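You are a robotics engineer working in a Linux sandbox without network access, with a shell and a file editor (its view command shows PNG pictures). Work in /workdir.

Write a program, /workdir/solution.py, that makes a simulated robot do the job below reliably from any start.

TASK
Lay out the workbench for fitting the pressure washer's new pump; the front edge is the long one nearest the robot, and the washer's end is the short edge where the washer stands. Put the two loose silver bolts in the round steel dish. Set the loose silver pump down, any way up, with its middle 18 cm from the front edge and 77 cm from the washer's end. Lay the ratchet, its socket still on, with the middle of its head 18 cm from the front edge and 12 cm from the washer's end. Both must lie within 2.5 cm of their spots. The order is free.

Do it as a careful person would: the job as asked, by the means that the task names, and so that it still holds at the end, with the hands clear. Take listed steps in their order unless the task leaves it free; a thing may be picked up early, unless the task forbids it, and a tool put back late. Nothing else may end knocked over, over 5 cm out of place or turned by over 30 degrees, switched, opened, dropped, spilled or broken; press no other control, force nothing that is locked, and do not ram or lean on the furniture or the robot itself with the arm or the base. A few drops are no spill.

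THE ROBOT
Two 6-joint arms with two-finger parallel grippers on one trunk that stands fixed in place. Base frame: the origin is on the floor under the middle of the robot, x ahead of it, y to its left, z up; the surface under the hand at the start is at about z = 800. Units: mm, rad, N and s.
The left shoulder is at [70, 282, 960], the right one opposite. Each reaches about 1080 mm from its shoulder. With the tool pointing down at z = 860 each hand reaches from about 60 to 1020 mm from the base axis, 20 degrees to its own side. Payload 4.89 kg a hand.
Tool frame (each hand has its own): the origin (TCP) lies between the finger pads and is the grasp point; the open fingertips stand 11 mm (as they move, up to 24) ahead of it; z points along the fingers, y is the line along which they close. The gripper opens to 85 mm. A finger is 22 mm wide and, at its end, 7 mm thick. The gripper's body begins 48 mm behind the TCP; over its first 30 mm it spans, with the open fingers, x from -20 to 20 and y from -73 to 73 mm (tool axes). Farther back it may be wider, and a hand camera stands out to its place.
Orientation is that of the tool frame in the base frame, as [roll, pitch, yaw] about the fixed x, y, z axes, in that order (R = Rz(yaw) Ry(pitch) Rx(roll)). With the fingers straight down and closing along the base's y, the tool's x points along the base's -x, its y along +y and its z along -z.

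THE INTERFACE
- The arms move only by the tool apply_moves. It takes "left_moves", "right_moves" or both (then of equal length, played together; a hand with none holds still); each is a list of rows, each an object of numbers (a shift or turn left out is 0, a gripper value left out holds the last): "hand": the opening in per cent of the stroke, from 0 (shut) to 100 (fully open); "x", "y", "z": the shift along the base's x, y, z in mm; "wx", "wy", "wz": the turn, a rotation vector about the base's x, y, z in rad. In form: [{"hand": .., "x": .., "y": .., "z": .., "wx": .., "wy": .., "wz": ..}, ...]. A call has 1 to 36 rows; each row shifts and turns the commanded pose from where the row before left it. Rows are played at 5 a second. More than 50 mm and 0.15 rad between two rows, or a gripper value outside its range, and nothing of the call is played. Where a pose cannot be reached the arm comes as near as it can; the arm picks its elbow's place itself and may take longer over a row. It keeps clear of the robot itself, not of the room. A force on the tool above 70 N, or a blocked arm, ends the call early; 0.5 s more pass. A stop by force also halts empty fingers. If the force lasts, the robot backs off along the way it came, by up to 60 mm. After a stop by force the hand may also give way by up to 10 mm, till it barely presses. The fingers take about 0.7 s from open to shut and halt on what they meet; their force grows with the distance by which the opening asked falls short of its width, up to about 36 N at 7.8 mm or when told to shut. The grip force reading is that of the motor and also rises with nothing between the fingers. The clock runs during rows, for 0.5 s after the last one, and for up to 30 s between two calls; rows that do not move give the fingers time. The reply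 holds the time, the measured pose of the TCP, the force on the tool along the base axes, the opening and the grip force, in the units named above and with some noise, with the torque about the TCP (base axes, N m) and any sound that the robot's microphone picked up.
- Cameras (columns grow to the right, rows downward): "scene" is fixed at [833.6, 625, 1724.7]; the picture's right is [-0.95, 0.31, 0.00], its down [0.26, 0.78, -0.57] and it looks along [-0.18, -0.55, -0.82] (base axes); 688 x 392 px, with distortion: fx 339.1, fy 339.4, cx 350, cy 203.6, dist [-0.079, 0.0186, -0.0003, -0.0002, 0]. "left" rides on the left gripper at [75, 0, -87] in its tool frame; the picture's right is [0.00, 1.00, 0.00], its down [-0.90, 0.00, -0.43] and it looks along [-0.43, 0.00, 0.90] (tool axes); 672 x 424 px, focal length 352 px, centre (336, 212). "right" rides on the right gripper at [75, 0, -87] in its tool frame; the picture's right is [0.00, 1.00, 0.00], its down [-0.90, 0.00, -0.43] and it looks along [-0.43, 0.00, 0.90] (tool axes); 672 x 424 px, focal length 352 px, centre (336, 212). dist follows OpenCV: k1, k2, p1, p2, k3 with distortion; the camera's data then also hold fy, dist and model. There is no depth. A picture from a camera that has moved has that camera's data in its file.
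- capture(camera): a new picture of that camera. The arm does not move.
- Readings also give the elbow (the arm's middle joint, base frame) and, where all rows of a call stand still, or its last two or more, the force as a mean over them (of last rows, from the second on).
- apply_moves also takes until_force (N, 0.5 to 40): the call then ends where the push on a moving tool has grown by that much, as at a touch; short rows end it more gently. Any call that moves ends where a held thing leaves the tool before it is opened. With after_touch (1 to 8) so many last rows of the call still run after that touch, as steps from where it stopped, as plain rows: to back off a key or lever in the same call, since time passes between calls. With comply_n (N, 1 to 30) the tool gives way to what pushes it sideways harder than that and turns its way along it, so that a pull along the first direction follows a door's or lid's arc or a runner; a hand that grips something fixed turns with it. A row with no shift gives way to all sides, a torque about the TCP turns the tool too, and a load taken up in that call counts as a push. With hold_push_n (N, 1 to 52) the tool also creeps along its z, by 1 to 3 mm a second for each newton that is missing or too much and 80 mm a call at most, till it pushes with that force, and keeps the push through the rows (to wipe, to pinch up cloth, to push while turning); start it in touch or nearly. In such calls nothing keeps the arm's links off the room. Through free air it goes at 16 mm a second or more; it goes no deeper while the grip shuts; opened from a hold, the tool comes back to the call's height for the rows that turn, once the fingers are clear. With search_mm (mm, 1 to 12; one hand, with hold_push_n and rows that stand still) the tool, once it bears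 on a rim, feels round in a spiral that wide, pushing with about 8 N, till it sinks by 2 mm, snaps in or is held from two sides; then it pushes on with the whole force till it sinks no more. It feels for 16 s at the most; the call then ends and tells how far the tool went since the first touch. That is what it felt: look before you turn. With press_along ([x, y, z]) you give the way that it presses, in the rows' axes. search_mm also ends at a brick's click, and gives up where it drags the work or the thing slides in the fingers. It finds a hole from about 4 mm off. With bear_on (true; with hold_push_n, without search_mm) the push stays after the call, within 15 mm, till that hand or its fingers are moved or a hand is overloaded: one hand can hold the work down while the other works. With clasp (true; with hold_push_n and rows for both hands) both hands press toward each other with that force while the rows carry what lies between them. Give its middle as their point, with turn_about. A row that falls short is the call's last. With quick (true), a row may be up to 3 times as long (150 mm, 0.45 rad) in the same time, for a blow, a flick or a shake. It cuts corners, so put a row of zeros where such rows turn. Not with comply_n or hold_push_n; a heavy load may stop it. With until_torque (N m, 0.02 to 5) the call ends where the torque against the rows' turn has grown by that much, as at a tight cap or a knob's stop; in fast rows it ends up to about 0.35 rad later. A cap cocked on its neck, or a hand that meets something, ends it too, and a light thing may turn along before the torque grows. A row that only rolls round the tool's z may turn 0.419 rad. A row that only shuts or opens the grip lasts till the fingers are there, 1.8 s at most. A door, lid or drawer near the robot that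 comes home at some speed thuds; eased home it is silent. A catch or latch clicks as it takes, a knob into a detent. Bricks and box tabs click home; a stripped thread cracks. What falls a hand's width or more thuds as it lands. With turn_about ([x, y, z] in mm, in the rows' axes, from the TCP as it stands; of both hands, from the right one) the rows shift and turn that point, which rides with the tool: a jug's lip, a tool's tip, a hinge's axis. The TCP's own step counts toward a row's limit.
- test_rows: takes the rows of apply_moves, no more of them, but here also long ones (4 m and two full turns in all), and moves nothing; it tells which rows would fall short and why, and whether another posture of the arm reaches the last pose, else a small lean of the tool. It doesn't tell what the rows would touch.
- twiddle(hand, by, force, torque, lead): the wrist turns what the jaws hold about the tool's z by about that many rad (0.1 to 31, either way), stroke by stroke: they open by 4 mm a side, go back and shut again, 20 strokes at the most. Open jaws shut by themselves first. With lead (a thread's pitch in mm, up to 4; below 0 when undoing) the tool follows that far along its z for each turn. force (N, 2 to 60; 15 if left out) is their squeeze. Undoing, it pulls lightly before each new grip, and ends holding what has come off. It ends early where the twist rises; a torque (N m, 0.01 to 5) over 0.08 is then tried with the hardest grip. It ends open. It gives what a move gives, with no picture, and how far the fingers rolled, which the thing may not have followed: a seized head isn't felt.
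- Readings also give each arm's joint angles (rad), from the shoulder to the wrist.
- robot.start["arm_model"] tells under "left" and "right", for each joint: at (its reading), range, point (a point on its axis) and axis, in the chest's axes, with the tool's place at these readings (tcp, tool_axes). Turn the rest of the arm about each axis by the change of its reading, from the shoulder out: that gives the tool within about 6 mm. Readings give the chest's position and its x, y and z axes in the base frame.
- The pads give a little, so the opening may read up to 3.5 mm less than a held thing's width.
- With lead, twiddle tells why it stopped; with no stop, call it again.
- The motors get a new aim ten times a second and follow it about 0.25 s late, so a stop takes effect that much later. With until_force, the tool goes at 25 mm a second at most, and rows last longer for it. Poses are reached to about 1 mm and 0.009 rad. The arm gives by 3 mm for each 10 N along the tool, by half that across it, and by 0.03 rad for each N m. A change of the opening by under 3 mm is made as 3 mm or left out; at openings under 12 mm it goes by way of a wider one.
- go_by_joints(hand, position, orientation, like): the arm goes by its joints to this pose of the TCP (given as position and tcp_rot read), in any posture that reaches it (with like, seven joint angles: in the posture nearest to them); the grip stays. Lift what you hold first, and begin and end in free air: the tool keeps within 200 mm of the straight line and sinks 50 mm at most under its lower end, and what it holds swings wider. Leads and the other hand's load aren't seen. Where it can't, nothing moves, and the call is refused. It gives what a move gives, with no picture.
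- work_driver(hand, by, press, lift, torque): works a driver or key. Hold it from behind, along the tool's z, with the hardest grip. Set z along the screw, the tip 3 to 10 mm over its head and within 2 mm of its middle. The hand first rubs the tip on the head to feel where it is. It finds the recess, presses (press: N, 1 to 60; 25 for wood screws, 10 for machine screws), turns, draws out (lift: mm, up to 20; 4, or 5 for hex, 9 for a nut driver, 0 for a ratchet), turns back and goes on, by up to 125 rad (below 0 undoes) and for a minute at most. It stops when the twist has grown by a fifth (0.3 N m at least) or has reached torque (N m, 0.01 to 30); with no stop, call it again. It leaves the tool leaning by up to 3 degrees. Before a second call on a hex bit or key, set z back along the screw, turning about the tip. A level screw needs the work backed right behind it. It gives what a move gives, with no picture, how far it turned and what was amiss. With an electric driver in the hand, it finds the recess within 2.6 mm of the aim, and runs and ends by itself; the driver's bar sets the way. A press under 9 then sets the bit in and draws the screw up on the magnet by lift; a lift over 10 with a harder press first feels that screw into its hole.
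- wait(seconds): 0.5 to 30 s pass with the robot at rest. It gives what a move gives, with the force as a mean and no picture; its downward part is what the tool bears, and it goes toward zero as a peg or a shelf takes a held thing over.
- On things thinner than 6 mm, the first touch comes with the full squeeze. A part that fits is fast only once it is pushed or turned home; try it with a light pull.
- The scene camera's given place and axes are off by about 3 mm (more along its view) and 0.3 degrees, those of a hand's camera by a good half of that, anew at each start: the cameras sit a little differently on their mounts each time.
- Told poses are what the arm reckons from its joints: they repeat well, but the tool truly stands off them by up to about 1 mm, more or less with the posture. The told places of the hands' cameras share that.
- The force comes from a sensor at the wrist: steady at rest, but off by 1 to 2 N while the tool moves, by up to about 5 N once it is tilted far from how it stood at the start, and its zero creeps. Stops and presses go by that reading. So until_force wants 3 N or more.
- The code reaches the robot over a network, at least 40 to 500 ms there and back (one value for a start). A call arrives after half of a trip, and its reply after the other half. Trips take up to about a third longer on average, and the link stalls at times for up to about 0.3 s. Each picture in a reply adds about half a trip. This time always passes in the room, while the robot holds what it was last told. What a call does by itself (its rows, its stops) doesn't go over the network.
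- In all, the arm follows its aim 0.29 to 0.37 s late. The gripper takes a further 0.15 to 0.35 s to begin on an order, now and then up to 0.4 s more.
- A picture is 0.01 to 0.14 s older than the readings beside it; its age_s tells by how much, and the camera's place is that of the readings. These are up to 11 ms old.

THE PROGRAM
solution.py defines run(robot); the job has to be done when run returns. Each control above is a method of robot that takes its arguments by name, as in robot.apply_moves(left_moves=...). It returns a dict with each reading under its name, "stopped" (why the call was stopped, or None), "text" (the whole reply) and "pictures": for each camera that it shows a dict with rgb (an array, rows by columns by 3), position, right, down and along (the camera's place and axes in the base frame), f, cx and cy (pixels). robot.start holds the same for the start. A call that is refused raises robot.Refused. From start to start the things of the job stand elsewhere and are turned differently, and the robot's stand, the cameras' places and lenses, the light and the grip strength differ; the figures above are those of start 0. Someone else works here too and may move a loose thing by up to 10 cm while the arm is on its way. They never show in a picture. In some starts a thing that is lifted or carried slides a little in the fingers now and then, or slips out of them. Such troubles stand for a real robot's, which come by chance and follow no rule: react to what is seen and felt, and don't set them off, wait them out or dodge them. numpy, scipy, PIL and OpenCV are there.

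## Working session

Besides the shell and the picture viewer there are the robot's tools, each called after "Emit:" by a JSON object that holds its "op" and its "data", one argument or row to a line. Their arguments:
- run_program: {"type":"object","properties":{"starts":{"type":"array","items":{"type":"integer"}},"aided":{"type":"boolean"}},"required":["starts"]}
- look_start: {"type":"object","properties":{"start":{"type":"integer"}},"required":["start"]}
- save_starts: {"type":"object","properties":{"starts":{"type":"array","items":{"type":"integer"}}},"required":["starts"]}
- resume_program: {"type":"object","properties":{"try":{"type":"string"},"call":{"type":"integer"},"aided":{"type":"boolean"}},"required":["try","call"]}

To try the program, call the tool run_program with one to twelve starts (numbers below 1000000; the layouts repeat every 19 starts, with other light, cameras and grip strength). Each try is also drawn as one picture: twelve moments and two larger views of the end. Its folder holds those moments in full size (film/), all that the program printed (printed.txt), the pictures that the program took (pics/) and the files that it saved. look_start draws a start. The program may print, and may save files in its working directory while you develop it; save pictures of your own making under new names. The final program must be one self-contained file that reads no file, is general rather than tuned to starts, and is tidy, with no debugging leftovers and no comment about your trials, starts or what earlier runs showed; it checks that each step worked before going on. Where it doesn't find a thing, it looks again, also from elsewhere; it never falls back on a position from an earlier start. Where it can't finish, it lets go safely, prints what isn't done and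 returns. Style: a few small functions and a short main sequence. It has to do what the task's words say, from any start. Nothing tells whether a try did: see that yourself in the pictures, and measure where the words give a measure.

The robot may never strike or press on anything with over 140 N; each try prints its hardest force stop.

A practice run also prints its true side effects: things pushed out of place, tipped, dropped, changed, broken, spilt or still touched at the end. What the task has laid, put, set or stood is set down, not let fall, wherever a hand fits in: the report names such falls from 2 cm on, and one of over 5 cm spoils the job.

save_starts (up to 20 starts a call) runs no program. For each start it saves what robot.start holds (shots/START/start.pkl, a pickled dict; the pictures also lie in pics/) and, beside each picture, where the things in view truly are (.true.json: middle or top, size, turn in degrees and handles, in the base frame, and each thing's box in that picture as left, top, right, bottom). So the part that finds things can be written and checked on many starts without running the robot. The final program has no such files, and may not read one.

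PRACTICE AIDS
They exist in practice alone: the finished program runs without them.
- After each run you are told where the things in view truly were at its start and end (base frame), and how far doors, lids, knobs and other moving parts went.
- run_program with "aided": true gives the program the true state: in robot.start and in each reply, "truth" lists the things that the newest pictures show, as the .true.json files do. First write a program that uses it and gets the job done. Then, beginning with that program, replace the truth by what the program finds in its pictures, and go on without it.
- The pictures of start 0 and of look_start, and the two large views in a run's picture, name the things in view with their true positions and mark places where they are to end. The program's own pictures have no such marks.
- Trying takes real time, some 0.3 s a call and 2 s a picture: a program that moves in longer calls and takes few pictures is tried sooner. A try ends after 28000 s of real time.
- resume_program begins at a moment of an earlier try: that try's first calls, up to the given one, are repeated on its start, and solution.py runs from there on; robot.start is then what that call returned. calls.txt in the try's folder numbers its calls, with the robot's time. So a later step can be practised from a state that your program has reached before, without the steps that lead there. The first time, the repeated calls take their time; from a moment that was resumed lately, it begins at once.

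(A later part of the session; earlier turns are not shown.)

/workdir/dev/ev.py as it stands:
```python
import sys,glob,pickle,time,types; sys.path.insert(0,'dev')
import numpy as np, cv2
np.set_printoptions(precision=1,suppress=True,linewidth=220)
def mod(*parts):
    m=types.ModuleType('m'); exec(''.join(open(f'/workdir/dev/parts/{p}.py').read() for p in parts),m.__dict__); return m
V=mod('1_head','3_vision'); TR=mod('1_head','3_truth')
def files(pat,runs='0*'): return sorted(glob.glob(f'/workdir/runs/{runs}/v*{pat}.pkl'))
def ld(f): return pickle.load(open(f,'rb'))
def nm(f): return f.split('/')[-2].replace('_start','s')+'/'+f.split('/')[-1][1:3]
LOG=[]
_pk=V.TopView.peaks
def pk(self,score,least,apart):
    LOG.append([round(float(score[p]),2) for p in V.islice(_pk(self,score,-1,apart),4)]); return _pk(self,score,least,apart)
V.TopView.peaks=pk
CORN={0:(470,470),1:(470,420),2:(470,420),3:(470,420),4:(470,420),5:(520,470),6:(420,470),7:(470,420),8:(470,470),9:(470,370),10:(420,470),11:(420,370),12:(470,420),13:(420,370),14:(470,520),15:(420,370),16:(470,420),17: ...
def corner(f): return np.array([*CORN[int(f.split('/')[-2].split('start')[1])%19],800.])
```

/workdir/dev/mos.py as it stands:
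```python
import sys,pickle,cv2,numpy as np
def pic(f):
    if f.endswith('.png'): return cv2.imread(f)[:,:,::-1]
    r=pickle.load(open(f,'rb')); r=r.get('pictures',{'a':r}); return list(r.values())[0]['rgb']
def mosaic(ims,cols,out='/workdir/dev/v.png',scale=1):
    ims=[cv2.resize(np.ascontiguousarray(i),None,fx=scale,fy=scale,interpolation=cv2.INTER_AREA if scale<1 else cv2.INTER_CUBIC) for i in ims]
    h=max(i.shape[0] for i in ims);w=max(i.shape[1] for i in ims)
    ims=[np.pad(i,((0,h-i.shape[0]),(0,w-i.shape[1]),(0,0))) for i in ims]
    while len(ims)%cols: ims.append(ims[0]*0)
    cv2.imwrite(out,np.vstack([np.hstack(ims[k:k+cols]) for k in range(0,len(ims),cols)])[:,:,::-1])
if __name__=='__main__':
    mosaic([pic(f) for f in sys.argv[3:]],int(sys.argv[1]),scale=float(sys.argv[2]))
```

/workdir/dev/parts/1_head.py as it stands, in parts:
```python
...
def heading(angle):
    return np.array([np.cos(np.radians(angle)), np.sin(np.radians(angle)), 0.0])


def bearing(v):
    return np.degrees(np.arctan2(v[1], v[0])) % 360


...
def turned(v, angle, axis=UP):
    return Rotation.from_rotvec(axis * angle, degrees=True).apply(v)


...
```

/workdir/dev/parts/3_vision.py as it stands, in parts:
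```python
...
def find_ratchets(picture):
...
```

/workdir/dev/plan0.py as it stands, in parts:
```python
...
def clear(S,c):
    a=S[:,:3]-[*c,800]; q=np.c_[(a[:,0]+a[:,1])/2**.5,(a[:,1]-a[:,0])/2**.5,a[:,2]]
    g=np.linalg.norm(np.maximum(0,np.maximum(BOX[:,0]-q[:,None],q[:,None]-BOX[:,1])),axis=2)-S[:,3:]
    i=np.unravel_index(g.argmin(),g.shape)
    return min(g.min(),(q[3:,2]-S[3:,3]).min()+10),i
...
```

Emit:
{"op": "run_program", "data": {
  "starts": [0,1,2,3,4,7,8,9,12],
  "aided": true
}}

```text
start 0: the program ran to its end; ended at 418 s after 163 calls; force stops 0; side effects: none; picture: runs/015_start0/film.png
truly, at the start (base frame, mm): pump bolt middle [845.0, 337.0, 806.0], turned -138.0 degrees; steel parts dish middle [615.0, 124.0, 821.0], turned 89.0 degrees; pump bolt middle [932.0, 367.0, 806.0], turned 30.0 degrees; new pump middle [560.0, -65.0, 868.0], turned -83.0 degrees; workbench top [882.0, -274.0, 800.0], turned -90.0 degrees; ratchet middle [990.0, 324.0, 813.0], turned -126.0 degrees; new pump drive sleeve middle [569.0, -52.0, 919.0], turned to 35.0 degrees (shut 0.0, open 360.0); new pump inlet nut middle [468.0, -108.0, 832.0], turned to 16.7 degrees (shut 0.0, open 360.0); new pump soap barb middle [525.0, 11.0, 852.0], slid to 0.0 (shut 0.0, open 0.0); hose coupler middle [943.0, 296.0, 1169.0], turned -135.0 degrees
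truly, at the end (base frame, mm): pump bolt middle [596.0, 110.0, 820.0], turned -136.0 degrees; steel parts dish middle [615.0, 124.0, 821.0], turned 89.0 degrees; pump bolt middle [629.0, 137.0, 820.0], turned -106.0 degrees; new pump middle [645.0, -300.0, 869.0], turned -86.0 degrees; workbench top [882.0, -274.0, 800.0], turned -90.0 degrees; ratchet middle [715.0, 382.0, 816.0], turned -153.0 degrees; new pump drive sleeve middle [648.0, -291.0, 921.0], turned to 35.0 degrees (shut 0.0, open 360.0); socket middle [648.0, 336.0, 834.0], turned -153.0 degrees; hose coupler middle [943.0, 296.0, 1169.0], turned -135.0 degrees; new pump inlet nut middle [557.0, -339.0, 819.0], turned to 21.4 degrees (shut 0.0, open 360.0); right washer wheel middle [885.0, 36.0, 953.0], turned to 0.0 degrees (shut 0.0, open 360.0); extension bar middle [752.0, -500.0, 807.0], turned 2.0 degrees; fuel tank middle [1020.0, 178.0, 1192.0], slid to -0.0 (shut 0.0, open 0.0); spanner middle [600.0, -550.0, 804.0], turned -90.0 degrees; old pump inlet nut middle [1016.0, 203.0, 876.0], turned to -0.0 degrees (shut 0.0, open 360.0); socket middle [865.0, -342.0, 813.0], turned -75.0 degrees
truly, parts that move: new pump drive sleeve turns from 0 (shut) to 360 (open) degrees: 35 at the start, 35 to 35 on the way, 35 at the end; new pump inlet nut turns from 0 (shut) to 360 (open) degrees: 16.7 at the start, 16.7 to 21.4 on the way, 21.4 at the end; new pump soap barb slides from 0 (shut) to 0 (open) mm: 0 at the start, 0 to 0 on the way, 0 at the end; right washer wheel turns from 0 (shut) to 360 (open) degrees: 0 at the start, 0 to 0 on the way, 0 at the end; fuel tank slides from 0 (shut) to 0 (open) mm: -0 at the start, -0 to -0 on the way, -0 at the end; old pump inlet nut turns from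 0 (shut) to 360 (open) degrees: -0 at the start, -0 to -0 on the way, -0 at the end; ratchet reverse lever turns from -25 (shut) to 25 (open) degrees: -25 at the start, -25 to -24.5 on the way, -24.5 at the end; left washer wheel turns from 0 (shut) to 360 (open) degrees: 0 at the start, 0 to 0 on the way, 0 at the end
layout 0 {'drop': [('carry_over_dish', 2, 0.5, 'left'), ('lay_ratchet', 2, 0.5, 'left')]}
dish_bolts: INJECTED drop at [370. 170.  45.]
lay_ratchet: INJECTED drop at [379. 118.  51.]
The workbench is laid out.

start 1: the program ran to its end; ended at 333 s after 120 calls; force stops 0; side effects: none; picture: runs/015_start1/film.png
truly, at the start (base frame, mm): pump bolt middle [845.0, 287.0, 806.0], turned -138.0 degrees; steel parts dish middle [590.0, 46.0, 821.0], turned -12.0 degrees; pump bolt middle [932.0, 317.0, 806.0], turned 30.0 degrees; new pump middle [559.0, -144.0, 868.0], turned -83.0 degrees; workbench top [882.0, -324.0, 800.0], turned -90.0 degrees; ratchet middle [990.0, 274.0, 813.0], turned -126.0 degrees; new pump drive sleeve middle [568.0, -131.0, 919.0], turned to 35.0 degrees (shut 0.0, open 360.0); new pump inlet nut middle [467.0, -187.0, 832.0], turned to 16.9 degrees (shut 0.0, open 360.0); new pump soap barb middle [524.0, -68.0, 852.0], slid to 0.0 (shut 0.0, open 0.0); hose coupler middle [943.0, 246.0, 1169.0], turned -135.0 degrees; socket middle [865.0, -320.0, 813.0], turned -115.0 degrees; right washer wheel middle [885.0, -14.0, 953.0], turned to 0.0 degrees (shut 0.0, open 360.0); socket middle [869.0, -356.0, 813.0], turned -95.0 degrees; socket middle [865.0, -392.0, 813.0], turned -75.0 degrees
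truly, at the end (base frame, mm): pump bolt middle [610.0, 50.0, 820.0], turned -136.0 degrees; steel parts dish middle [590.0, 46.0, 821.0], turned -12.0 degrees; pump bolt middle [576.0, 24.0, 820.0], turned 34.0 degrees; new pump middle [641.0, -351.0, 869.0], turned -86.0 degrees; workbench top [882.0, -324.0, 800.0], turned -90.0 degrees; ratchet middle [716.0, 340.0, 813.0], turned -154.0 degrees; new pump drive sleeve middle [645.0, -342.0, 921.0], turned to 35.0 degrees (shut 0.0, open 360.0); ratchet reverse lever middle [667.0, 301.0, 817.0], turned to -25.0 degrees (shut -25.0, open 25.0); socket middle [635.0, 321.0, 817.0], turned -154.0 degrees; hose coupler middle [943.0, 246.0, 1169.0], turned -135.0 degrees; new pump inlet nut middle [554.0, -389.0, 819.0], turned to 23.8 degrees (shut 0.0, open 360.0); right washer wheel middle [885.0, -14.0, 953.0], turned to 0.0 degrees (shut 0.0, open 360.0); extension bar middle [752.0, -550.0, 807.0], turned 2.0 degrees; fuel tank middle [1020.0, 128.0, 1192.0], slid to -0.0 (shut 0.0, open 0.0); spanner middle [600.0, -600.0, 804.0], turned -90.0 degrees; old pump inlet nut middle [1016.0, 153.0, 876.0], turned to -0.0 degrees (shut 0.0, open 360.0)
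truly, parts that move: new pump drive sleeve turns from 0 (shut) to 360 (open) degrees: 35 at the start, 35 to 35 on the way, 35 at the end; new pump inlet nut turns from 0 (shut) to 360 (open) degrees: 16.9 at the start, 16.9 to 23.8 on the way, 23.8 at the end; new pump soap barb slides from 0 (shut) to 0 (open) mm: 0 at the start, 0 to 0 on the way, 0 at the end; right washer wheel turns from 0 (shut) to 360 (open) degrees: 0 at the start, 0 to 0 on the way, 0 at the end; fuel tank slides from 0 (shut) to 0 (open) mm: -0 at the start, -0 to -0 on the way, -0 at the end; old pump inlet nut turns from 0 (shut) to 360 (open) degrees: -0 at the start, -0 to -0 on the way, -0 at the end; left washer wheel turns from 0 (shut) to 360 (open) degrees: 0 at the start, 0 to 0 on the way, 0 at the end; ratchet reverse lever turns from -25 (shut) to 25 (open) degrees: -25 at the start, -25 to -25 on the way, -25 at the end
layout 1 {'drop': [('carry_over_dish', 8, 0.42, 'left')]}
The workbench is laid out.

start 2: the program ran to its end; ended at 361 s after 146 calls; force stops 0; side effects: none; picture: runs/015_start2/film.png
truly, at the start (base frame, mm): pump bolt middle [845.0, 287.0, 806.0], turned -138.0 degrees; steel parts dish middle [567.0, 72.0, 821.0], turned -28.0 degrees; pump bolt middle [932.0, 317.0, 806.0], turned 30.0 degrees; new pump middle [591.0, -219.0, 869.0], turned -86.0 degrees; workbench top [882.0, -324.0, 800.0], turned -90.0 degrees; ratchet middle [990.0, 274.0, 813.0], turned -126.0 degrees; new pump drive sleeve middle [595.0, -210.0, 921.0], turned to 35.0 degrees (shut 0.0, open 360.0); new pump inlet nut middle [503.0, -257.0, 820.0], turned to 18.7 degrees (shut 0.0, open 360.0); hose coupler middle [943.0, 246.0, 1169.0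], turned -135.0 degrees; right washer wheel middle [885.0, -14.0, 953.0], turned to 0.0 degrees (shut 0.0, open 360.0); socket middle [865.0, -320.0, 813.0], turned -115.0 degrees
truly, at the end (base frame, mm): pump bolt middle [593.0, 74.0, 820.0], turned -136.0 degrees; steel parts dish middle [567.0, 72.0, 821.0], turned -28.0 degrees; pump bolt middle [557.0, 51.0, 820.0], turned 34.0 degrees; new pump middle [647.0, -355.0, 869.0], turned -89.0 degrees; workbench top [882.0, -324.0, 800.0], turned -90.0 degrees; ratchet middle [708.0, 343.0, 813.0], turned -150.0 degrees; new pump drive sleeve middle [651.0, -347.0, 922.0], turned to 35.0 degrees (shut 0.0, open 360.0); ratchet reverse lever middle [663.0, 300.0, 817.0], turned to -25.0 degrees (shut -25.0, open 25.0); socket middle [629.0, 318.0, 817.0], turned -150.0 degrees; hose coupler middle [943.0, 246.0, 1169.0], turned -135.0 degrees; new pump inlet nut middle [558.0, -388.0, 818.0], turned to 31.0 degrees (shut 0.0, open 360.0); right washer wheel middle [885.0, -14.0, 953.0], turned to 0.0 degrees (shut 0.0, open 360.0); extension bar middle [752.0, -550.0, 807.0], turned 2.0 degrees; fuel tank middle [1020.0, 128.0, 1192.0], slid to -0.0 (shut 0.0, open 0.0); spanner middle [600.0, -600.0, 804.0], turned -90.0 degrees; old pump inlet nut middle [1016.0, 153.0, 876.0], turned to -0.0 degrees (shut 0.0, open 360.0)
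truly, parts that move: new pump drive sleeve turns from 0 (shut) to 360 (open) degrees: 35 at the start, 35 to 35 on the way, 35 at the end; new pump inlet nut turns from 0 (shut) to 360 (open) degrees: 18.7 at the start, 18.7 to 31 on the way, 31 at the end; right washer wheel turns from 0 (shut) to 360 (open) degrees: 0 at the start, 0 to 0 on the way, 0 at the end; fuel tank slides from 0 (shut) to 0 (open) mm: -0 at the start, -0 to -0 on the way, -0 at the end; old pump inlet nut turns from 0 (shut) to 360 (open) degrees: -0 at the start, -0 to -0 on the way, -0 at the end; new pump soap barb slides from 0 (shut) to 0 (open) mm: 0 at the start, 0 to 0 on the way, 0 at the end; left washer wheel turns from 0 (shut) to 360 (open) degrees: 0 at the start, 0 to 0 on the way, 0 at the end; choke lever turns from -25 (shut) to 25 (open) degrees: 25 at the start, 25 to 25 on the way, 25 at the end
layout 2 {'drop': [('lay_pump', 2, 0.5, 'left')]}
lay_pump: INJECTED drop at [105. 647. 152.]
The workbench is laid out.

start 3: the program ran to its end; ended at 470 s after 166 calls; force stops 0; side effects: none; picture: runs/015_start3/film.png
truly, at the start (base frame, mm): pump bolt middle [845.0, 288.0, 806.0], turned -138.0 degrees; steel parts dish middle [563.0, 87.0, 821.0], turned -110.0 degrees; pump bolt middle [932.0, 318.0, 806.0], turned 30.0 degrees; new pump middle [602.0, -185.0, 869.0], turned -86.0 degrees; workbench top [883.0, -323.0, 800.0], turned -90.0 degrees; ratchet middle [990.0, 274.0, 813.0], turned -126.0 degrees; new pump drive sleeve middle [606.0, -176.0, 921.0], turned to 35.0 degrees (shut 0.0, open 360.0); new pump inlet nut middle [514.0, -223.0, 820.0], turned to 18.8 degrees (shut 0.0, open 360.0); hose coupler middle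 [943.0, 246.0, 1169.0], turned -135.0 degrees; socket middle [928.0, 220.0, 817.0], turned -126.0 degrees; right washer wheel middle [885.0, -13.0, 953.0], turned to 0.0 degrees (shut 0.0, open 360.0)
truly, at the end (base frame, mm): pump bolt middle [581.0, 90.0, 820.0], turned -136.0 degrees; steel parts dish middle [563.0, 87.0, 821.0], turned -110.0 degrees; pump bolt middle [548.0, 64.0, 820.0], turned 33.0 degrees; new pump middle [653.0, -342.0, 868.0], turned -86.0 degrees; workbench top [883.0, -323.0, 800.0], turned -90.0 degrees; ratchet middle [712.0, 341.0, 813.0], turned -155.0 degrees; new pump drive sleeve middle [664.0, -330.0, 919.0], turned to 35.0 degrees (shut 0.0, open 360.0); ratchet reverse lever middle [663.0, 302.0, 817.0], turned to -25.0 degrees (shut -25.0, open 25.0); socket middle [631.0, 322.0, 817.0], turned -155.0 degrees; hose coupler middle [943.0, 246.0, 1169.0], turned -135.0 degrees; new pump inlet nut middle [559.0, -381.0, 832.0], turned to 30.8 degrees (shut 0.0, open 360.0); right washer wheel middle [885.0, -13.0, 953.0], turned to 0.0 degrees (shut 0.0, open 360.0); extension bar middle [752.0, -550.0, 807.0], turned 2.0 degrees; fuel tank middle [1020.0, 128.0, 1192.0], slid to -0.0 (shut 0.0, open 0.0); spanner middle [600.0, -600.0, 804.0], turned -90.0 degrees; old pump inlet nut middle [1016.0, 153.0, 876.0], turned to -0.0 degrees (shut 0.0, open 360.0)
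truly, parts that move: new pump drive sleeve turns from 0 (shut) to 360 (open) degrees: 35 at the start, 35 to 35 on the way, 35 at the end; new pump inlet nut turns from 0 (shut) to 360 (open) degrees: 18.8 at the start, 18.8 to 30.8 on the way, 30.8 at the end; right washer wheel turns from 0 (shut) to 360 (open) degrees: 0 at the start, 0 to 0 on the way, 0 at the end; fuel tank slides from 0 (shut) to 0 (open) mm: -0 at the start, -0 to -0 on the way, -0 at the end; old pump inlet nut turns from 0 (shut) to 360 (open) degrees: -0 at the start, -0 to -0 on the way, -0 at the end; new pump soap barb slides from 0 (shut) to 0 (open) mm: 0 at the start, 0 to 0 on the way, 0 at the end; left engine lug slides from 0 (shut) to 0 (open) mm: 0 at the start, 0 to 0 on the way, 0 at the end; old pump soap barb slides from 0 (shut) to 0 (open) mm: -0 at the start, -0 to -0 on the way, -0 at the end
layout 3 {'drop': [('lay_pump', 2, 0.5, 'right')], 'fake': True}
lay_pump: it is no longer under the hands
lay_pump: INJECTED drop at [109. 633. 152.]
dish_bolts: it is no longer under the hand
lay_ratchet: it is no longer under the hand
The workbench is laid out.

start 4: the program ran to its end; ended at 353 s after 153 calls; force stops 0; side effects: none; picture: runs/015_start4/film.png
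truly, at the start (base frame, mm): pump bolt middle [845.0, 287.0, 806.0], turned -138.0 degrees; steel parts dish middle [577.0, 18.0, 821.0], turned -11.0 degrees; pump bolt middle [932.0, 317.0, 806.0], turned 30.0 degrees; new pump middle [596.0, -222.0, 869.0], turned -86.0 degrees; workbench top [882.0, -324.0, 800.0], turned -90.0 degrees; ratchet middle [990.0, 274.0, 813.0], turned -126.0 degrees; new pump drive sleeve middle [599.0, -213.0, 921.0], turned to 35.0 degrees (shut 0.0, open 360.0); new pump soap barb middle [564.0, -145.0, 855.0], slid to 0.0 (shut 0.0, open 0.0); new pump inlet nut middle [508.0, -260.0, 820.0], turned to 18.7 degrees (shut 0.0, open 360.0); hose coupler middle [943.0, 246.0, 1169.0], turned -135.0 degrees; right washer wheel middle [885.0, -14.0, 953.0], turned to 0.0 degrees (shut 0.0, open 360.0)
truly, at the end (base frame, mm): pump bolt middle [600.0, 21.0, 820.0], turned -136.0 degrees; steel parts dish middle [577.0, 18.0, 821.0], turned -11.0 degrees; pump bolt middle [564.0, -3.0, 820.0], turned 34.0 degrees; new pump middle [644.0, -347.0, 869.0], turned -86.0 degrees; workbench top [882.0, -324.0, 800.0], turned -90.0 degrees; ratchet middle [990.0, 274.0, 813.0], turned -126.0 degrees; new pump drive sleeve middle [648.0, -338.0, 921.0], turned to 35.0 degrees (shut 0.0, open 360.0); hose coupler middle [943.0, 246.0, 1169.0], turned -135.0 degrees; new pump inlet nut middle [556.0, -385.0, 820.0], turned to 31.0 degrees (shut 0.0, open 360.0); socket middle [928.0, 219.0, 817.0], turned -126.0 degrees; right washer wheel middle [885.0, -14.0, 953.0], turned to 0.0 degrees (shut 0.0, open 360.0); ratchet reverse lever middle [966.0, 217.0, 817.0], turned to -25.0 degrees (shut -25.0, open 25.0); extension bar middle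 [752.0, -550.0, 807.0], turned 2.0 degrees; fuel tank middle [1020.0, 128.0, 1192.0], slid to -0.0 (shut 0.0, open 0.0); spanner middle [600.0, -600.0, 804.0], turned -90.0 degrees; old pump inlet nut middle [1016.0, 153.0, 876.0], turned to -0.0 degrees (shut 0.0, open 360.0)
truly, parts that move: new pump drive sleeve turns from 0 (shut) to 360 (open) degrees: 35 at the start, 35 to 35 on the way, 35 at the end; new pump soap barb slides from 0 (shut) to 0 (open) mm: 0 at the start, 0 to 0 on the way, 0 at the end; new pump inlet nut turns from 0 (shut) to 360 (open) degrees: 18.7 at the start, 18.7 to 31 on the way, 31 at the end; right washer wheel turns from 0 (shut) to 360 (open) degrees: 0 at the start, 0 to 0 on the way, 0 at the end; fuel tank slides from 0 (shut) to 0 (open) mm: -0 at the start, -0 to -0 on the way, -0 at the end; old pump inlet nut turns from 0 (shut) to 360 (open) degrees: -0 at the start, -0 to -0 on the way, -0 at the end; engine switch turns from 0 (shut) to 90 (open) degrees: 0 at the start, 0 to 0 on the way, 0 at the end; left washer wheel turns from 0 (shut) to 360 (open) degrees: 0 at the start, 0 to 0 on the way, 0 at the end
layout 4 {'drop': [('lay_pump', 2, 0.5, 'left right'), ('carry_over_dish', 4, 0.97, 'left')]}
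lay_pump: INJECTED drop at [111. 655. 150.]
dish_bolts: INJECTED drop at [380. 134.  44.]
lay_ratchet: it is no longer under the hand
lay_ratchet: the hand has no room there
lay_ratchet: the hand has no room there
lay_ratchet: the hand has no room there
lay_ratchet: the hand has no room there
lay_ratchet: the hand has no room there
lay_ratchet: the hand has no room there
lay_ratchet: the hand has no room there
lay_ratchet: the hand has no room there
lay_ratchet: the hand has no room there
lay_ratchet: the hand has no room there
lay_ratchet: the hand has no room there
lay_ratchet: the hand has no room there
lay_ratchet: the hand has no room there
Not done: the ratchet on its spot

start 7: the program ran to its end; ended at 357 s after 140 calls; force stops 0; side effects: none; picture: runs/015_start7/film.png
truly, at the start (base frame, mm): pump bolt middle [845.0, 287.0, 806.0], turned -138.0 degrees; steel parts dish middle [595.0, 18.0, 821.0], turned -109.0 degrees; pump bolt middle [932.0, 317.0, 806.0], turned 30.0 degrees; new pump middle [593.0, -195.0, 869.0], turned -86.0 degrees; workbench top [882.0, -324.0, 800.0], turned -90.0 degrees; ratchet middle [990.0, 274.0, 813.0], turned -126.0 degrees; new pump drive sleeve middle [596.0, -186.0, 921.0], turned to 35.0 degrees (shut 0.0, open 360.0); new pump inlet nut middle [505.0, -233.0, 820.0], turned to 18.8 degrees (shut 0.0, open 360.0); right washer wheel middle [885.0, -14.0, 953.0], turned to 0.0 degrees (shut 0.0, open 360.0); socket middle [865.0, -320.0, 813.0], turned -115.0 degrees; socket middle [869.0, -356.0, 813.0], turned -95.0 degrees; socket middle [865.0, -392.0, 813.0], turned -75.0 degrees; extension bar middle [752.0, -550.0, 807.0], turned 2.0 degrees; hose coupler middle [943.0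, 246.0, 1169.0], turned -135.0 degrees
truly, at the end (base frame, mm): pump bolt middle [616.0, 18.0, 820.0], turned -2.0 degrees; steel parts dish middle [595.0, 18.0, 821.0], turned -109.0 degrees; pump bolt middle [583.0, -4.0, 820.0], turned 33.0 degrees; new pump middle [651.0, -350.0, 868.0], turned -87.0 degrees; workbench top [882.0, -324.0, 800.0], turned -90.0 degrees; ratchet middle [714.0, 340.0, 813.0], turned -154.0 degrees; new pump drive sleeve middle [662.0, -338.0, 919.0], turned to 35.0 degrees (shut 0.0, open 360.0); ratchet reverse lever middle [665.0, 301.0, 817.0], turned to -25.0 degrees (shut -25.0, open 25.0); socket middle [633.0, 320.0, 817.0], turned -154.0 degrees; hose coupler middle [943.0, 246.0, 1169.0], turned -135.0 degrees; new pump inlet nut middle [556.0, -386.0, 832.0], turned to 31.5 degrees (shut 0.0, open 360.0); right washer wheel middle [885.0, -14.0, 953.0], turned to 0.0 degrees (shut 0.0, open 360.0); extension bar middle [752.0, -550.0, 807.0], turned 2.0 degrees; fuel tank middle [1020.0, 128.0, 1192.0], slid to -0.0 (shut 0.0, open 0.0); spanner middle [600.0, -600.0, 804.0], turned -90.0 degrees; old pump inlet nut middle [1016.0, 153.0, 876.0], turned to -0.0 degrees (shut 0.0, open 360.0)
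truly, parts that move: new pump drive sleeve turns from 0 (shut) to 360 (open) degrees: 35 at the start, 35 to 35 on the way, 35 at the end; new pump inlet nut turns from 0 (shut) to 360 (open) degrees: 18.8 at the start, 18.7 to 31.5 on the way, 31.5 at the end; right washer wheel turns from 0 (shut) to 360 (open) degrees: 0 at the start, 0 to 0 on the way, 0 at the end; fuel tank slides from 0 (shut) to 0 (open) mm: -0 at the start, -0 to -0 on the way, -0 at the end; old pump inlet nut turns from 0 (shut) to 360 (open) degrees: -0 at the start, -0 to -0 on the way, -0 at the end; new pump soap barb slides from 0 (shut) to 0 (open) mm: 0 at the start, 0 to 0 on the way, 0 at the end; left washer wheel turns from 0 (shut) to 360 (open) degrees: 0 at the start, 0 to 0 on the way, 0 at the end; ratchet reverse lever turns from -25 (shut) to 25 (open) degrees: -25 at the start, -25 to -25 on the way, -25 at the end
layout 7 {'drop': [('carry_over_dish', 4, 0.55, 'left')]}
dish_bolts: INJECTED drop at [375. 128.  40.]
The workbench is laid out.

start 8: the program crashed; ended at 55 s after 21 calls; force stops 0; side effects: ratchet is still touched; picture: runs/015_start8/film.png
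truly, at the start (base frame, mm): pump bolt middle [845.0, 337.0, 806.0], turned -138.0 degrees; steel parts dish middle [612.0, 88.0, 821.0], turned 89.0 degrees; pump bolt middle [932.0, 367.0, 806.0], turned 30.0 degrees; new pump middle [671.0, -156.0, 869.0], turned -86.0 degrees; workbench top [882.0, -274.0, 800.0], turned -90.0 degrees; ratchet middle [990.0, 324.0, 813.0], turned -126.0 degrees; new pump drive sleeve middle [675.0, -147.0, 921.0], turned to 35.0 degrees (shut 0.0, open 360.0); new pump inlet nut middle [583.0, -194.0, 820.0], turned to 18.7 degrees (shut 0.0, open 360.0); new pump soap barb middle [639.0, -79.0, 855.0], slid to 0.0 (shut 0.0, open 0.0); right washer wheel middle [885.0, 36.0, 953.0], turned to 0.0 degrees (shut 0.0, open 360.0); socket middle [865.0, -270.0, 813.0], turned -115.0 degrees; socket middle [869.0, -306.0, 813.0], turned -95.0 degrees; socket middle [865.0, -342.0, 813.0], turned -75.0 degrees; extension bar middle [752.0, -500.0, 807.0], turned 2.0 degrees; socket middle [928.0, 269.0, 817.0], turned -126.0 degrees; socket middle [869.0, -378.0, 813.0], turned -55.0 degrees
truly, at the end (base frame, mm): pump bolt middle [845.0, 337.0, 806.0], turned -138.0 degrees; steel parts dish middle [612.0, 88.0, 821.0], turned 89.0 degrees; pump bolt middle [932.0, 367.0, 806.0], turned 30.0 degrees; new pump middle [671.0, -156.0, 869.0], turned -86.0 degrees; workbench top [882.0, -274.0, 800.0], turned -90.0 degrees; ratchet middle [1022.0, 291.0, 831.0], turned -124.0 degrees; ratchet reverse lever middle [1000.0, 232.0, 835.0], turned to -25.0 degrees (shut -25.0, open 25.0); socket middle [962.0, 234.0, 834.0], turned -124.0 degrees; old pump inlet nut middle [1016.0, 203.0, 876.0], turned to -0.0 degrees (shut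 0.0, open 360.0); old pump middle [1093.0, 159.0, 937.0], turned -135.0 degrees; left washer wheel middle [1214.0, 363.0, 953.0], turned to 0.0 degrees (shut 0.0, open 360.0); soap tube middle [1201.0, 107.0, 933.0]; new pump drive sleeve middle [675.0, -147.0, 921.0], turned to 35.0 degrees (shut 0.0, open 360.0); right washer wheel middle [885.0, 36.0, 953.0], turned to 0.0 degrees (shut 0.0, open 360.0); new pump inlet nut middle [583.0, -194.0, 820.0], turned to 18.7 degrees (shut 0.0, open 360.0); fuel valve middle [1195.0, 265.0, 1140.0], turned to -25.0 degrees (shut -25.0, open 25.0)
truly, parts that move: new pump drive sleeve turns from 0 (shut) to 360 (open) degrees: 35 at the start, 35 to 35 on the way, 35 at the end; new pump inlet nut turns from 0 (shut) to 360 (open) degrees: 18.7 at the start, 18.7 to 18.7 on the way, 18.7 at the end; new pump soap barb slides from 0 (shut) to 0 (open) mm: 0 at the start, 0 to 0 on the way, 0 at the end; right washer wheel turns from 0 (shut) to 360 (open) degrees: 0 at the start, 0 to 0 on the way, 0 at the end; fuel tank slides from 0 (shut) to 0 (open) mm: -0 at the start, -0 to -0 on the way, -0 at the end; left washer wheel turns from 0 (shut) to 360 (open) degrees: 0 at the start, 0 to 0 on the way, 0 at the end; choke lever turns from -25 (shut) to 25 (open) degrees: 25 at the start, 25 to 25 on the way, 25 at the end; fuel valve turns from -25 (shut) to 25 (open) degrees: -25 at the start, -25 to -25 on the way, -25 at the end
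layout 8 {'ratchet': (45, -45, 0)}
relay room -47.09746204051544
Traceback (most recent call last):
  File "solution.py", line 835, in run
    _run(robot)
    ~~~~^^^^^^^
  File "solution.py", line 781, in run
    if 'ratchet' in sc: relay(search(c,'ratchet',find_ratchets),find_ratchets,9,22,sc['ratchet'])
                        ~~~~~^^^^^^^^^^^^^^^^^^^^^^^^^^^^^^^^^^^^^^^^^^^^^^^^^^^^^^^^^^^^^^^^^^^^
  File "solution.py", line 777, in relay
    print('relay room',c.room(to)); c.move('left',to,15); let_go(c)
                                    ~~~~~~^^^^^^^^^^^^^^
  File "solution.py", line 180, in move
    raise Setback(f"the {side} hand fell short of a pose")
<run_path>.Setback: the left hand fell short of a pose

start 9: the program ran to its end; ended at 422 s after 163 calls; force stops 0; side effects: none; picture: runs/015_start9/film.png
truly, at the start (base frame, mm): pump bolt middle [845.0, 237.0, 806.0], turned -138.0 degrees; steel parts dish middle [562.0, 8.0, 821.0], turned 76.0 degrees; pump bolt middle [932.0, 267.0, 806.0], turned 30.0 degrees; new pump middle [584.0, -225.0, 869.0], turned -86.0 degrees; workbench top [882.0, -374.0, 800.0], turned -90.0 degrees; ratchet middle [990.0, 224.0, 813.0], turned -126.0 degrees; new pump drive sleeve middle [587.0, -216.0, 921.0], turned to 35.0 degrees (shut 0.0, open 360.0); new pump inlet nut middle [496.0, -263.0, 820.0], turned to 18.9 degrees (shut 0.0, open 360.0); new pump soap barb middle [552.0, -148.0, 855.0], slid to 0.0 (shut 0.0, open 0.0); hose coupler middle [943.0, 196.0, 1169.0], turned -135.0 degrees; socket middle [865.0, -370.0, 813.0], turned -115.0 degrees; spanner middle [600.0, -650.0, 804.0], turned -90.0 degrees; extension bar middle [752.0, -600.0, 807.0], turned 2.0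 degrees; socket middle [869.0, -406.0, 813.0], turned -95.0 degrees; socket middle [865.0, -442.0, 813.0], turned -75.0 degrees
truly, at the end (base frame, mm): pump bolt middle [541.0, 14.0, 820.0], turned -50.0 degrees; steel parts dish middle [562.0, 8.0, 821.0], turned 76.0 degrees; pump bolt middle [569.0, -17.0, 820.0], turned -72.0 degrees; new pump middle [645.0, -401.0, 869.0], turned -87.0 degrees; workbench top [882.0, -374.0, 800.0], turned -90.0 degrees; ratchet middle [720.0, 289.0, 813.0], turned -154.0 degrees; new pump drive sleeve middle [648.0, -392.0, 922.0], turned to 35.0 degrees (shut 0.0, open 360.0); ratchet reverse lever middle [672.0, 250.0, 817.0], turned to -25.0 degrees (shut -25.0, open 25.0); socket middle [640.0, 270.0, 817.0], turned -154.0 degrees; hose coupler middle [944.0, 195.0, 1169.0], turned -134.0 degrees; new pump inlet nut middle [557.0, -438.0, 818.0], turned to 30.8 degrees (shut 0.0, open 360.0); right washer wheel middle [885.0, -64.0, 953.0], turned to 0.0 degrees (shut 0.0, open 360.0); fuel tank middle [1020.0, 78.0, 1192.0], slid to -0.0 (shut 0.0, open 0.0); extension bar middle [752.0, -600.0, 807.0], turned 2.0 degrees; old pump inlet nut middle [1016.0, 103.0, 876.0], turned to -0.0 degrees (shut 0.0, open 360.0); spanner middle [600.0, -650.0, 804.0], turned -90.0 degrees
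truly, parts that move: new pump drive sleeve turns from 0 (shut) to 360 (open) degrees: 35 at the start, 35 to 35 on the way, 35 at the end; new pump inlet nut turns from 0 (shut) to 360 (open) degrees: 18.9 at the start, 18.9 to 30.8 on the way, 30.8 at the end; new pump soap barb slides from 0 (shut) to 0 (open) mm: 0 at the start, 0 to 0 on the way, 0 at the end; right washer wheel turns from 0 (shut) to 360 (open) degrees: 0 at the start, 0 to 0 on the way, 0 at the end; old pump inlet nut turns from 0 (shut) to 360 (open) degrees: -0 at the start, -0 to -0 on the way, -0 at the end; fuel tank slides from 0 (shut) to 0 (open) mm: -0 at the start, -0 to -0 on the way, -0 at the end; left washer wheel turns from 0 (shut) to 360 (open) degrees: 0 at the start, 0 to 0 on the way, 0 at the end; ratchet reverse lever turns from -25 (shut) to 25 (open) degrees: -25 at the start, -25 to -25 on the way, -25 at the end
layout 9 {'bolts': [(20, -60, 40), (-90, 40, -50)]}
relay room -38.6660812385877
relay room 103.33921914341272
The workbench is laid out.

start 12: the program crashed; ended at 64 s after 30 calls; force stops 0; side effects: none; picture: runs/015_start12/film.png
truly, at the start (base frame, mm): pump bolt middle [845.0, 287.0, 806.0], turned -138.0 degrees; steel parts dish middle [632.0, -7.0, 821.0], turned -86.0 degrees; pump bolt middle [932.0, 317.0, 806.0], turned 30.0 degrees; new pump middle [671.0, -206.0, 869.0], turned -86.0 degrees; workbench top [882.0, -324.0, 800.0], turned -90.0 degrees; ratchet middle [990.0, 274.0, 813.0], turned -126.0 degrees; new pump drive sleeve middle [675.0, -197.0, 921.0], turned to 35.0 degrees (shut 0.0, open 360.0); new pump soap barb middle [639.0, -129.0, 855.0], slid to 0.0 (shut 0.0, open 0.0); new pump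 inlet nut middle [583.0, -244.0, 820.0], turned to 18.7 degrees (shut 0.0, open 360.0); hose coupler middle [943.0, 246.0, 1169.0], turned -135.0 degrees; socket middle [928.0, 219.0, 817.0], turned -126.0 degrees; right washer wheel middle [885.0, -14.0, 953.0], turned to 0.0 degrees (shut 0.0, open 360.0); fuel tank middle [1020.0, 128.0, 1192.0], slid to -0.0 (shut 0.0, open 0.0); old pump inlet nut middle [1016.0, 153.0, 876.0], turned to -0.0 degrees (shut 0.0, open 360.0)
truly, at the end (base frame, mm): pump bolt middle [845.0, 287.0, 806.0], turned -138.0 degrees; steel parts dish middle [632.0, -7.0, 821.0], turned -86.0 degrees; pump bolt middle [932.0, 317.0, 806.0], turned 30.0 degrees; new pump middle [762.0, -206.0, 869.0], turned -66.0 degrees; workbench top [882.0, -324.0, 800.0], turned -90.0 degrees; ratchet middle [990.0, 274.0, 813.0], turned -126.0 degrees; new pump drive sleeve middle [762.0, -197.0, 922.0], turned to 35.0 degrees (shut 0.0, open 360.0); right washer wheel middle [885.0, -14.0, 953.0], turned to 0.0 degrees (shut 0.0, open 360.0); new pump soap barb middle [707.0, -144.0, 855.0], slid to 0.0 (shut 0.0, open 0.0); socket middle [865.0, -320.0, 813.0], turned -115.0 degrees; socket middle [869.0, -356.0, 813.0], turned -95.0 degrees; socket middle [865.0, -392.0, 813.0], turned -75.0 degrees; socket middle [869.0, -428.0, 813.0], turned -55.0 degrees; engine switch middle [1063.0, 0.0, 1220.0], turned to 0.0 degrees (shut 0.0, open 90.0); old pump inlet nut middle [1016.0, 153.0, 876.0], turned to -0.0 degrees (shut 0.0, open 360.0); old pump middle [1093.0, 109.0, 937.0], turned -135.0 degrees
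truly, parts that move: new pump drive sleeve turns from 0 (shut) to 360 (open) degrees: 35 at the start, 35 to 35 on the way, 35 at the end; new pump soap barb slides from 0 (shut) to 0 (open) mm: 0 at the start, 0 to 0 on the way, 0 at the end; new pump inlet nut turns from 0 (shut) to 360 (open) degrees: 18.7 at the start, 18.7 to 30.3 on the way, 30.3 at the end; right washer wheel turns from 0 (shut) to 360 (open) degrees: 0 at the start, 0 to 0 on the way, 0 at the end; fuel tank slides from 0 (shut) to 0 (open) mm: -0 at the start, -0 to -0 on the way, -0 at the end; old pump inlet nut turns from 0 (shut) to 360 (open) degrees: -0 at the start, -0 to -0 on the way, -0 at the end; engine switch turns from 0 (shut) to 90 (open) degrees: 0 at the start, 0 to 0 on the way, 0 at the end
layout 12 {'pump': (95, 0, 20), 'dish': (0, 100)}
Traceback (most recent call last):
  File "solution.py", line 835, in run
    _run(robot)
    ~~~~^^^^^^^
  File "solution.py", line 788, in run
    c.play(rr); let_go(c); c.pump=c.pump._replace(middle=mid)
                ~~~~~~^^^
  File "solution.py", line 616, in let_go
    cell.move(side, drawn_back(cell.pose(side), 75), 20)
    ~~~~~~~~~^^^^^^^^^^^^^^^^^^^^^^^^^^^^^^^^^^^^^^^^^^^
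  File "solution.py", line 180, in move
    raise Setback(f"the {side} hand fell short of a pose")
<run_path>.Setback: the right hand fell short of a pose
```

```bash
cd /workdir; ls runs/015_start4/*.pkl | xargs -n1 basename | tr '\n' ' '; echo; tail -32 runs/015_start4/log.txt | cut -c1-140; tail -8 runs/015_start12/log.txt | cut -c1-230; python3 dev/mos.py 2 1 $(ls runs/015_start4/*.pkl | tail -4)
```

```text
v00_l_survey_bench.pkl v01_r_survey_bench.pkl v02_r_locate_pump.pkl v03_r_take_pump.pkl v04_r_locate_pump.pkl v05_r_take_pump.pkl v06_r_locate_pump.pkl v07_r_locate_dish.pkl v08_l_search.pkl v09_l_pick_up.pkl v10_r_locate_dish.pkl v11_r_locate_dish.pkl v12_r_locate_dish.pkl v13_l_search.pkl v14_l_pick_up.pkl v15_r_locate_dish.pkl v16_l_search.pkl v17_l_pick_up.pkl v18_r_locate_dish.pkl v19_r_locate_dish.pkl v20_r_locate_dish.pkl v21_l_search.pkl v22_l_pick_up.pkl v23_r_locate_pump.pkl v24_r_locate_dish.pkl 
 269.1 move   look_with_rightr [ 613.8 -177.  1075.7  -16.6   35.1  180. ] F[1.3 1.3 0.1] T[-0.22  0.12  0.2 ] w85.2 
 273.8 feel   set_down      l [597.6  26.1 839.9   1.5  -5.  114.2] F[-0.1 -0.1  0.8] T[-0.02 -0.02  0.01] w7.6 stopped in row 20 (left hand
 275.6 grip   let_go        l [597.6  26.1 839.9   1.5  -5.  114.2] F[-0.4  0.2  0. ] T[-0.05 -0.03  0.02] w21.6 
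 277.1 shift  let_go        l [597.7  26.2 843.    1.5  -5.  114.2] F[-0.3  0.2 -0.1] T[-0.05 -0.04  0.01] w21.6 
 279.2 move   let_go        l [595.3  32.7 917.8   1.5  -5.  114.2] F[ 0.5 -0.1 -0.3] T[ 0.    0.08 -0.01] w21.6 
 281.3 grip   let_go        l [595.2  32.7 917.8   1.5  -5.  114.2] F[ 0.4  0.1 -0.3] T[-0.02  0.07  0.  ] w85.2 
 284.5 move   travel        l [ 654.7  275.7 1059.7    0.1    0.   119.9] F[0.2 0.  0. ] T[0.   0.03 0.  ] w85.2 
 286.8 move   look_with_rightr [ 619.2  -20.  1042.1  -17.2    7.9  179.9] F[0.3 0.6 0.6] T[-0.13  0.02  0.08] w85.2 
 290.7 move   stand_by      r [ 600.6 -355.3 1140.3  -16.8    0.1  179.9] F[0.  0.8 0. ] T[-0.15  0.01  0.07] w85.2 
 296.4 move   travel        l [822.7 243.8 972.   31.6  14.8  25. ] F[-1.1  0.5  0.9] T[-0.08 -0.07 -0.09] w85.2 
 311.4 move   travel        l [ 654.1  274.6 1030.8    8.4  -23.7  234.2] F[ 0.9 -0.8  0.4] T[0.11 0.14 0.01] w85.2 
 315.1 move   travel        l [980.5 291.3 889.3   8.3 -23.6 234.2] F[-0.2 -1.1  0.1] T[ 0.12 -0.02  0.07] w85.2 
 319.4 move   stand_by      r [ 600.5 -355.3 1140.1  -17.2   -0.   180.3] F[0.  0.6 0.2] T[-0.11  0.02  0.08] w85.2 
 320.5 move   stand_by      r [ 600.6 -355.3 1140.2  -17.2   -0.   180.3] F[0.  0.8 0.3] T[-0.15  0.01  0.08] w85.2 
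 321.6 move   stand_by      r [ 599.5 -356.5 1139.9  -16.7    0.2  179.8] F[0.3 0.5 0.4] T[-0.11  0.04  0.07] w85.2 
 322.8 move   stand_by      r [ 600.5 -355.4 1139.7  -17.2   -0.3  179.6] F[-0.1  1.   0.4] T[-0.17  0.    0.08] w85.2 
 323.9 move   stand_by      r [ 600.8 -355.3 1139.8  -16.7   -0.   180.3] F[0.  0.8 0.2] T[-0.14  0.01  0.07] w85.2 
 325.0 move   stand_by      r [ 599.4 -355.2 1139.7  -17.2    0.2  179.8] F[-0.1  0.2  0.6] T[-0.06 -0.02  0.06] w85.2 
 331.4 move   travel        l [ 655.2  274.7 1030.     0.2   -0.2  120.1] F[0.5 0.2 0.1] T[-0.02  0.08  0.  ] w85.2 
 332.7 move   travel        l [ 654.4  274.7 1060.     0.2   -0.2  120.1] F[ 0.  -0.1 -0.3] T[0.01 0.   0.  ] w85.2 
 334.4 move   look_with_rightr [ 693.8 -336.  1128.6  -17.1   -0.1  180.3] F[-0.2  0.6  0.7] T[-0.14 -0.06  0.07] w85.2 
 336.2 move   travel        l [ 654.3  274.9 1059.8   -0.3    0.3  120.1] F[ 0.  -0.3 -0.7] T[0.03 0.   0.  ] w85.2 
 339.7 move   look_with_rightr [ 622.2  -16.5 1042.   -17.1    8.2  179.9] F[0.3 1.  0.3] T[-0.2   0.02  0.09] w85.2 
 343.6 move   stand_by      r [ 599.6 -355.8 1140.3  -16.6    0.1  180. ] F[0.2 0.7 0.2] T[-0.12  0.04  0.06] w85.2 
 344.8 move   stand_by      r [ 599.7 -355.7 1140.2  -17.1    0.1  180. ] F[0.  0.6 0.5] T[-0.1   0.    0.05] w85.2 
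 345.9 move   stand_by      r [ 601.  -355.6 1139.1  -17.1   -0.3  179.9] F[0.3 0.2 0.7] T[-0.07  0.03  0.04] w85.2 
 347.1 move   stand_by      r [ 599.8 -355.4 1140.2  -17.1    0.1  180. ] F[-0.1  0.9  0.2] T[-0.17 -0.01  0.07] w85.2 
 348.2 move   stand_by      r [ 601.  -355.3 1140.4  -16.6    0.1  180. ] F[0.  0.8 0.4] T[-0.14  0.    0.06] w85.2 
 349.3 move   stand_by      r [ 600.  -355.1 1140.1  -17.1    0.1  180. ] F[0.  0.2 0.4] T[-0.05 -0.01  0.04] w85.2 
 350.4 move   stand_by      r [ 599.8 -356.  1139.3  -17.1    0.1  180. ] F[0.2 0.7 0.5] T[-0.14  0.02  0.07] w85.2 
 351.6 move   travel        l [ 654.5  275.  1060.     0.1   -0.   119.7] F[ 0.5 -0.1  0.1] T[0.   0.08 0.  ] w85.2 
 352.7 move   stand_by      r [ 599.8 -355.1 1140.5  -17.1   -0.5  180.4] F[0.  0.7 1.2] T[-0.12 -0.03  0.05] w85.2 
  52.9 shift  set_down      l [ 694.3 -158.5  950.5    9.2  -14.   151.6] F[-10.2   4.   -1. ] T[0.07 0.24 0.22] w34.1 | r [ 835.2 -165.4  945.2  -10.8  -13.3  203.5] F[10.9 -2.  -8.6] T[-0.31 -0.35  0.2 ] w35.6 
  54.5 shift  set_down      l [ 694.5 -157.7  949.9    9.2  -14.2  151.6] F[-7.9  4.9  0.9] T[-0.04  0.25  0.25] w34.1 | r [ 835.3 -164.9  944.6  -10.8  -13.4  203.5] F[11.  -0.3 -5.4] T[-0.34 -0.39  0.24] w35.6 
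  56.6 grip   let_go        l [ 696.3 -158.2  943.     9.8  -13.8  151.6] F[-0.1 -0.9 -0.6] T[ 0.09 -0.04  0.04] w70.7 | r [ 831.1 -164.5  940.7  -11.5  -12.8  203.5] F[-0.3  0.  -0.1] T[-0.01 -0.04  0.02] w70.1 
  58.2 shift  let_go        l [ 696.4 -158.2  946.2    9.8  -13.8  151.6] F[ 0.  -1.  -0.9] T[ 0.09 -0.03  0.02] w70.7 | r [ 831.2 -164.3  943.7  -11.5  -12.8  203.5] F[-0.6  0.1 -0.6] T[-0.03 -0.08  0.03] w70.1 
  60.5 move   let_go        l [ 684.3 -140.4 1018.4    9.8  -13.8  151.6] F[-0.4 -0.5 -0.9] T[ 0.03 -0.08  0.03] w70.7 
  61.9 move   let_go        r [ 835.5 -159.   969.8  -11.2  -12.7  203.5] F[-0.5  0.1 -0.4] T[-0.04 -0.08  0.03] w70.1 
  63.0 move   let_go        r [ 835.1 -158.4  973.3  -11.   -12.6  203.5] F[-0.6  0.  -0.2] T[-0.03 -0.09  0.02] w70.1 
  64.2 move   let_go        r [ 834.9 -158.3  976.2  -10.9  -12.5  203.5] F[-0.5  0.1 -0.2] T[-0.03 -0.09  0.01] w70.1 
```

View /workdir/dev/v.png

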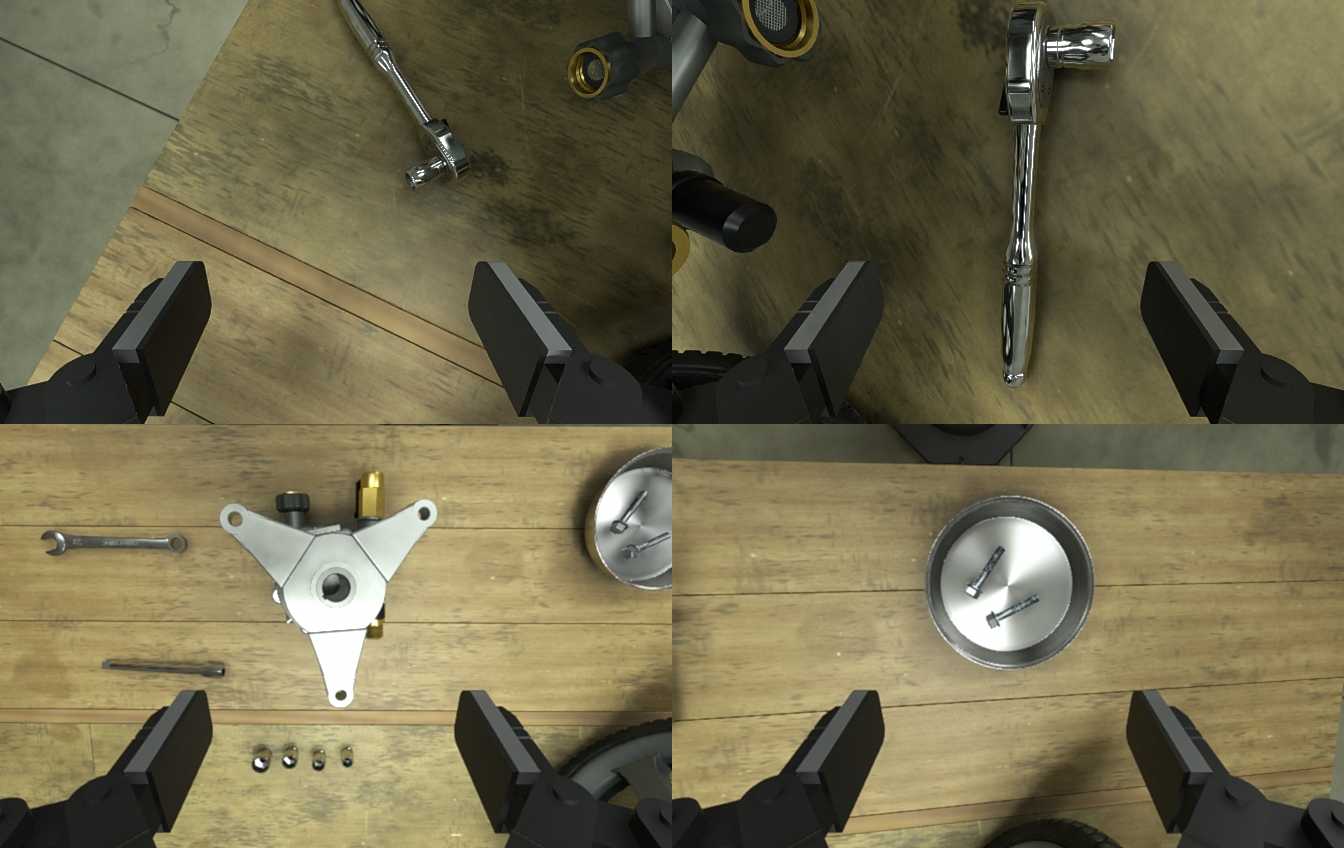

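```bash
cd /workdir; cat > dev/k.py <<'E'
from ev import *
from multiprocessing import Pool
def one(d):
    fs=sorted(glob.glob(d+'/v*_l_*.pkl')); pk=[i for i,f in enumerate(fs) if 'pick_up' in f]
    out=''
    for i in pk[::-1][:1]:
        c=corner(fs[i]); 
        for f in (fs[i-1],fs[i]):
            LOG.clear(); r=V.find_ratchets(ld(f))
            if r:
                r=r[0]; g=r.grip-(c+(520,-146,0)); a=V.heading(54)
                out+=' | along %5.1f across %5.1f ang %3d s%.2f'%(g@a,g@V.turned(a,90),V.bearing(r.direction),LOG[0][0])
    return nm(fs[0])+out
with Pool(4) as p:
    for o in p.map(one,sorted(glob.glob('/workdir/runs/014*')+glob.glob('/workdir/runs/015_start[1247]'))): print(o)
E
nproc; python3 dev/k.py
```

```text
2
014s131067/00 | along  -8.6 across  -5.0 ang  57 s0.67 | along -11.3 across  -7.8 ang  57 s0.68
014s20011/00 | along  -8.8 across  -5.9 ang  57 s0.67 | along -12.7 across  -8.2 ang  57 s0.71
014s250001/00 | along -11.7 across  -4.0 ang  57 s0.68 | along  -9.5 across  -6.3 ang  57 s0.71
014s314159/00 | along  -8.2 across  -3.9 ang  57 s0.67 | along -11.4 across  -6.5 ang  57 s0.70
014s48157/00 | along  -9.1 across -10.1 ang  57 s0.66 | along -14.8 across  -4.9 ang  57 s0.70
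014s499999/00 | along  -7.3 across  -6.1 ang  57 s0.67 | along -12.0 across  -5.5 ang  57 s0.73
014s5002/00 | along -11.4 across  -6.4 ang  57 s0.68 | along  -8.4 across  -6.4 ang  57 s0.72
014s600612/00 | along -11.7 across  -6.8 ang  57 s0.68 | along -10.7 across  -6.3 ang  57 s0.73
014s777001/00 | along  -9.9 across  -4.4 ang  57 s0.66 | along -15.2 across  -7.1 ang  57 s0.69
014s77777/00 | along -11.4 across  -5.0 ang  57 s0.69 | along -13.4 across  -9.7 ang  57 s0.75
014s888896/00 | along  -9.5 across  -7.6 ang  57 s0.68 | along -13.3 across  -4.4 ang  57 s0.73
014s999989/00 | along  -8.4 across  -6.4 ang  57 s0.66 | along -12.7 across  -6.2 ang  57 s0.70
015s1/00 | along -12.4 across  -7.1 ang  57 s0.67 | along -14.0 across  -6.8 ang  57 s0.74
015s2/00 | along  -9.6 across  -6.8 ang  57 s0.67 | along -13.3 across  -7.4 ang  57 s0.73
015s4/00 | along -11.0 across -11.8 ang  57 s0.67 | along -17.7 across  -5.1 ang  54 s0.72
015s7/00 | along -11.3 across  -6.1 ang  57 s0.68 | along -11.6 across  -7.2 ang  57 s0.73
```

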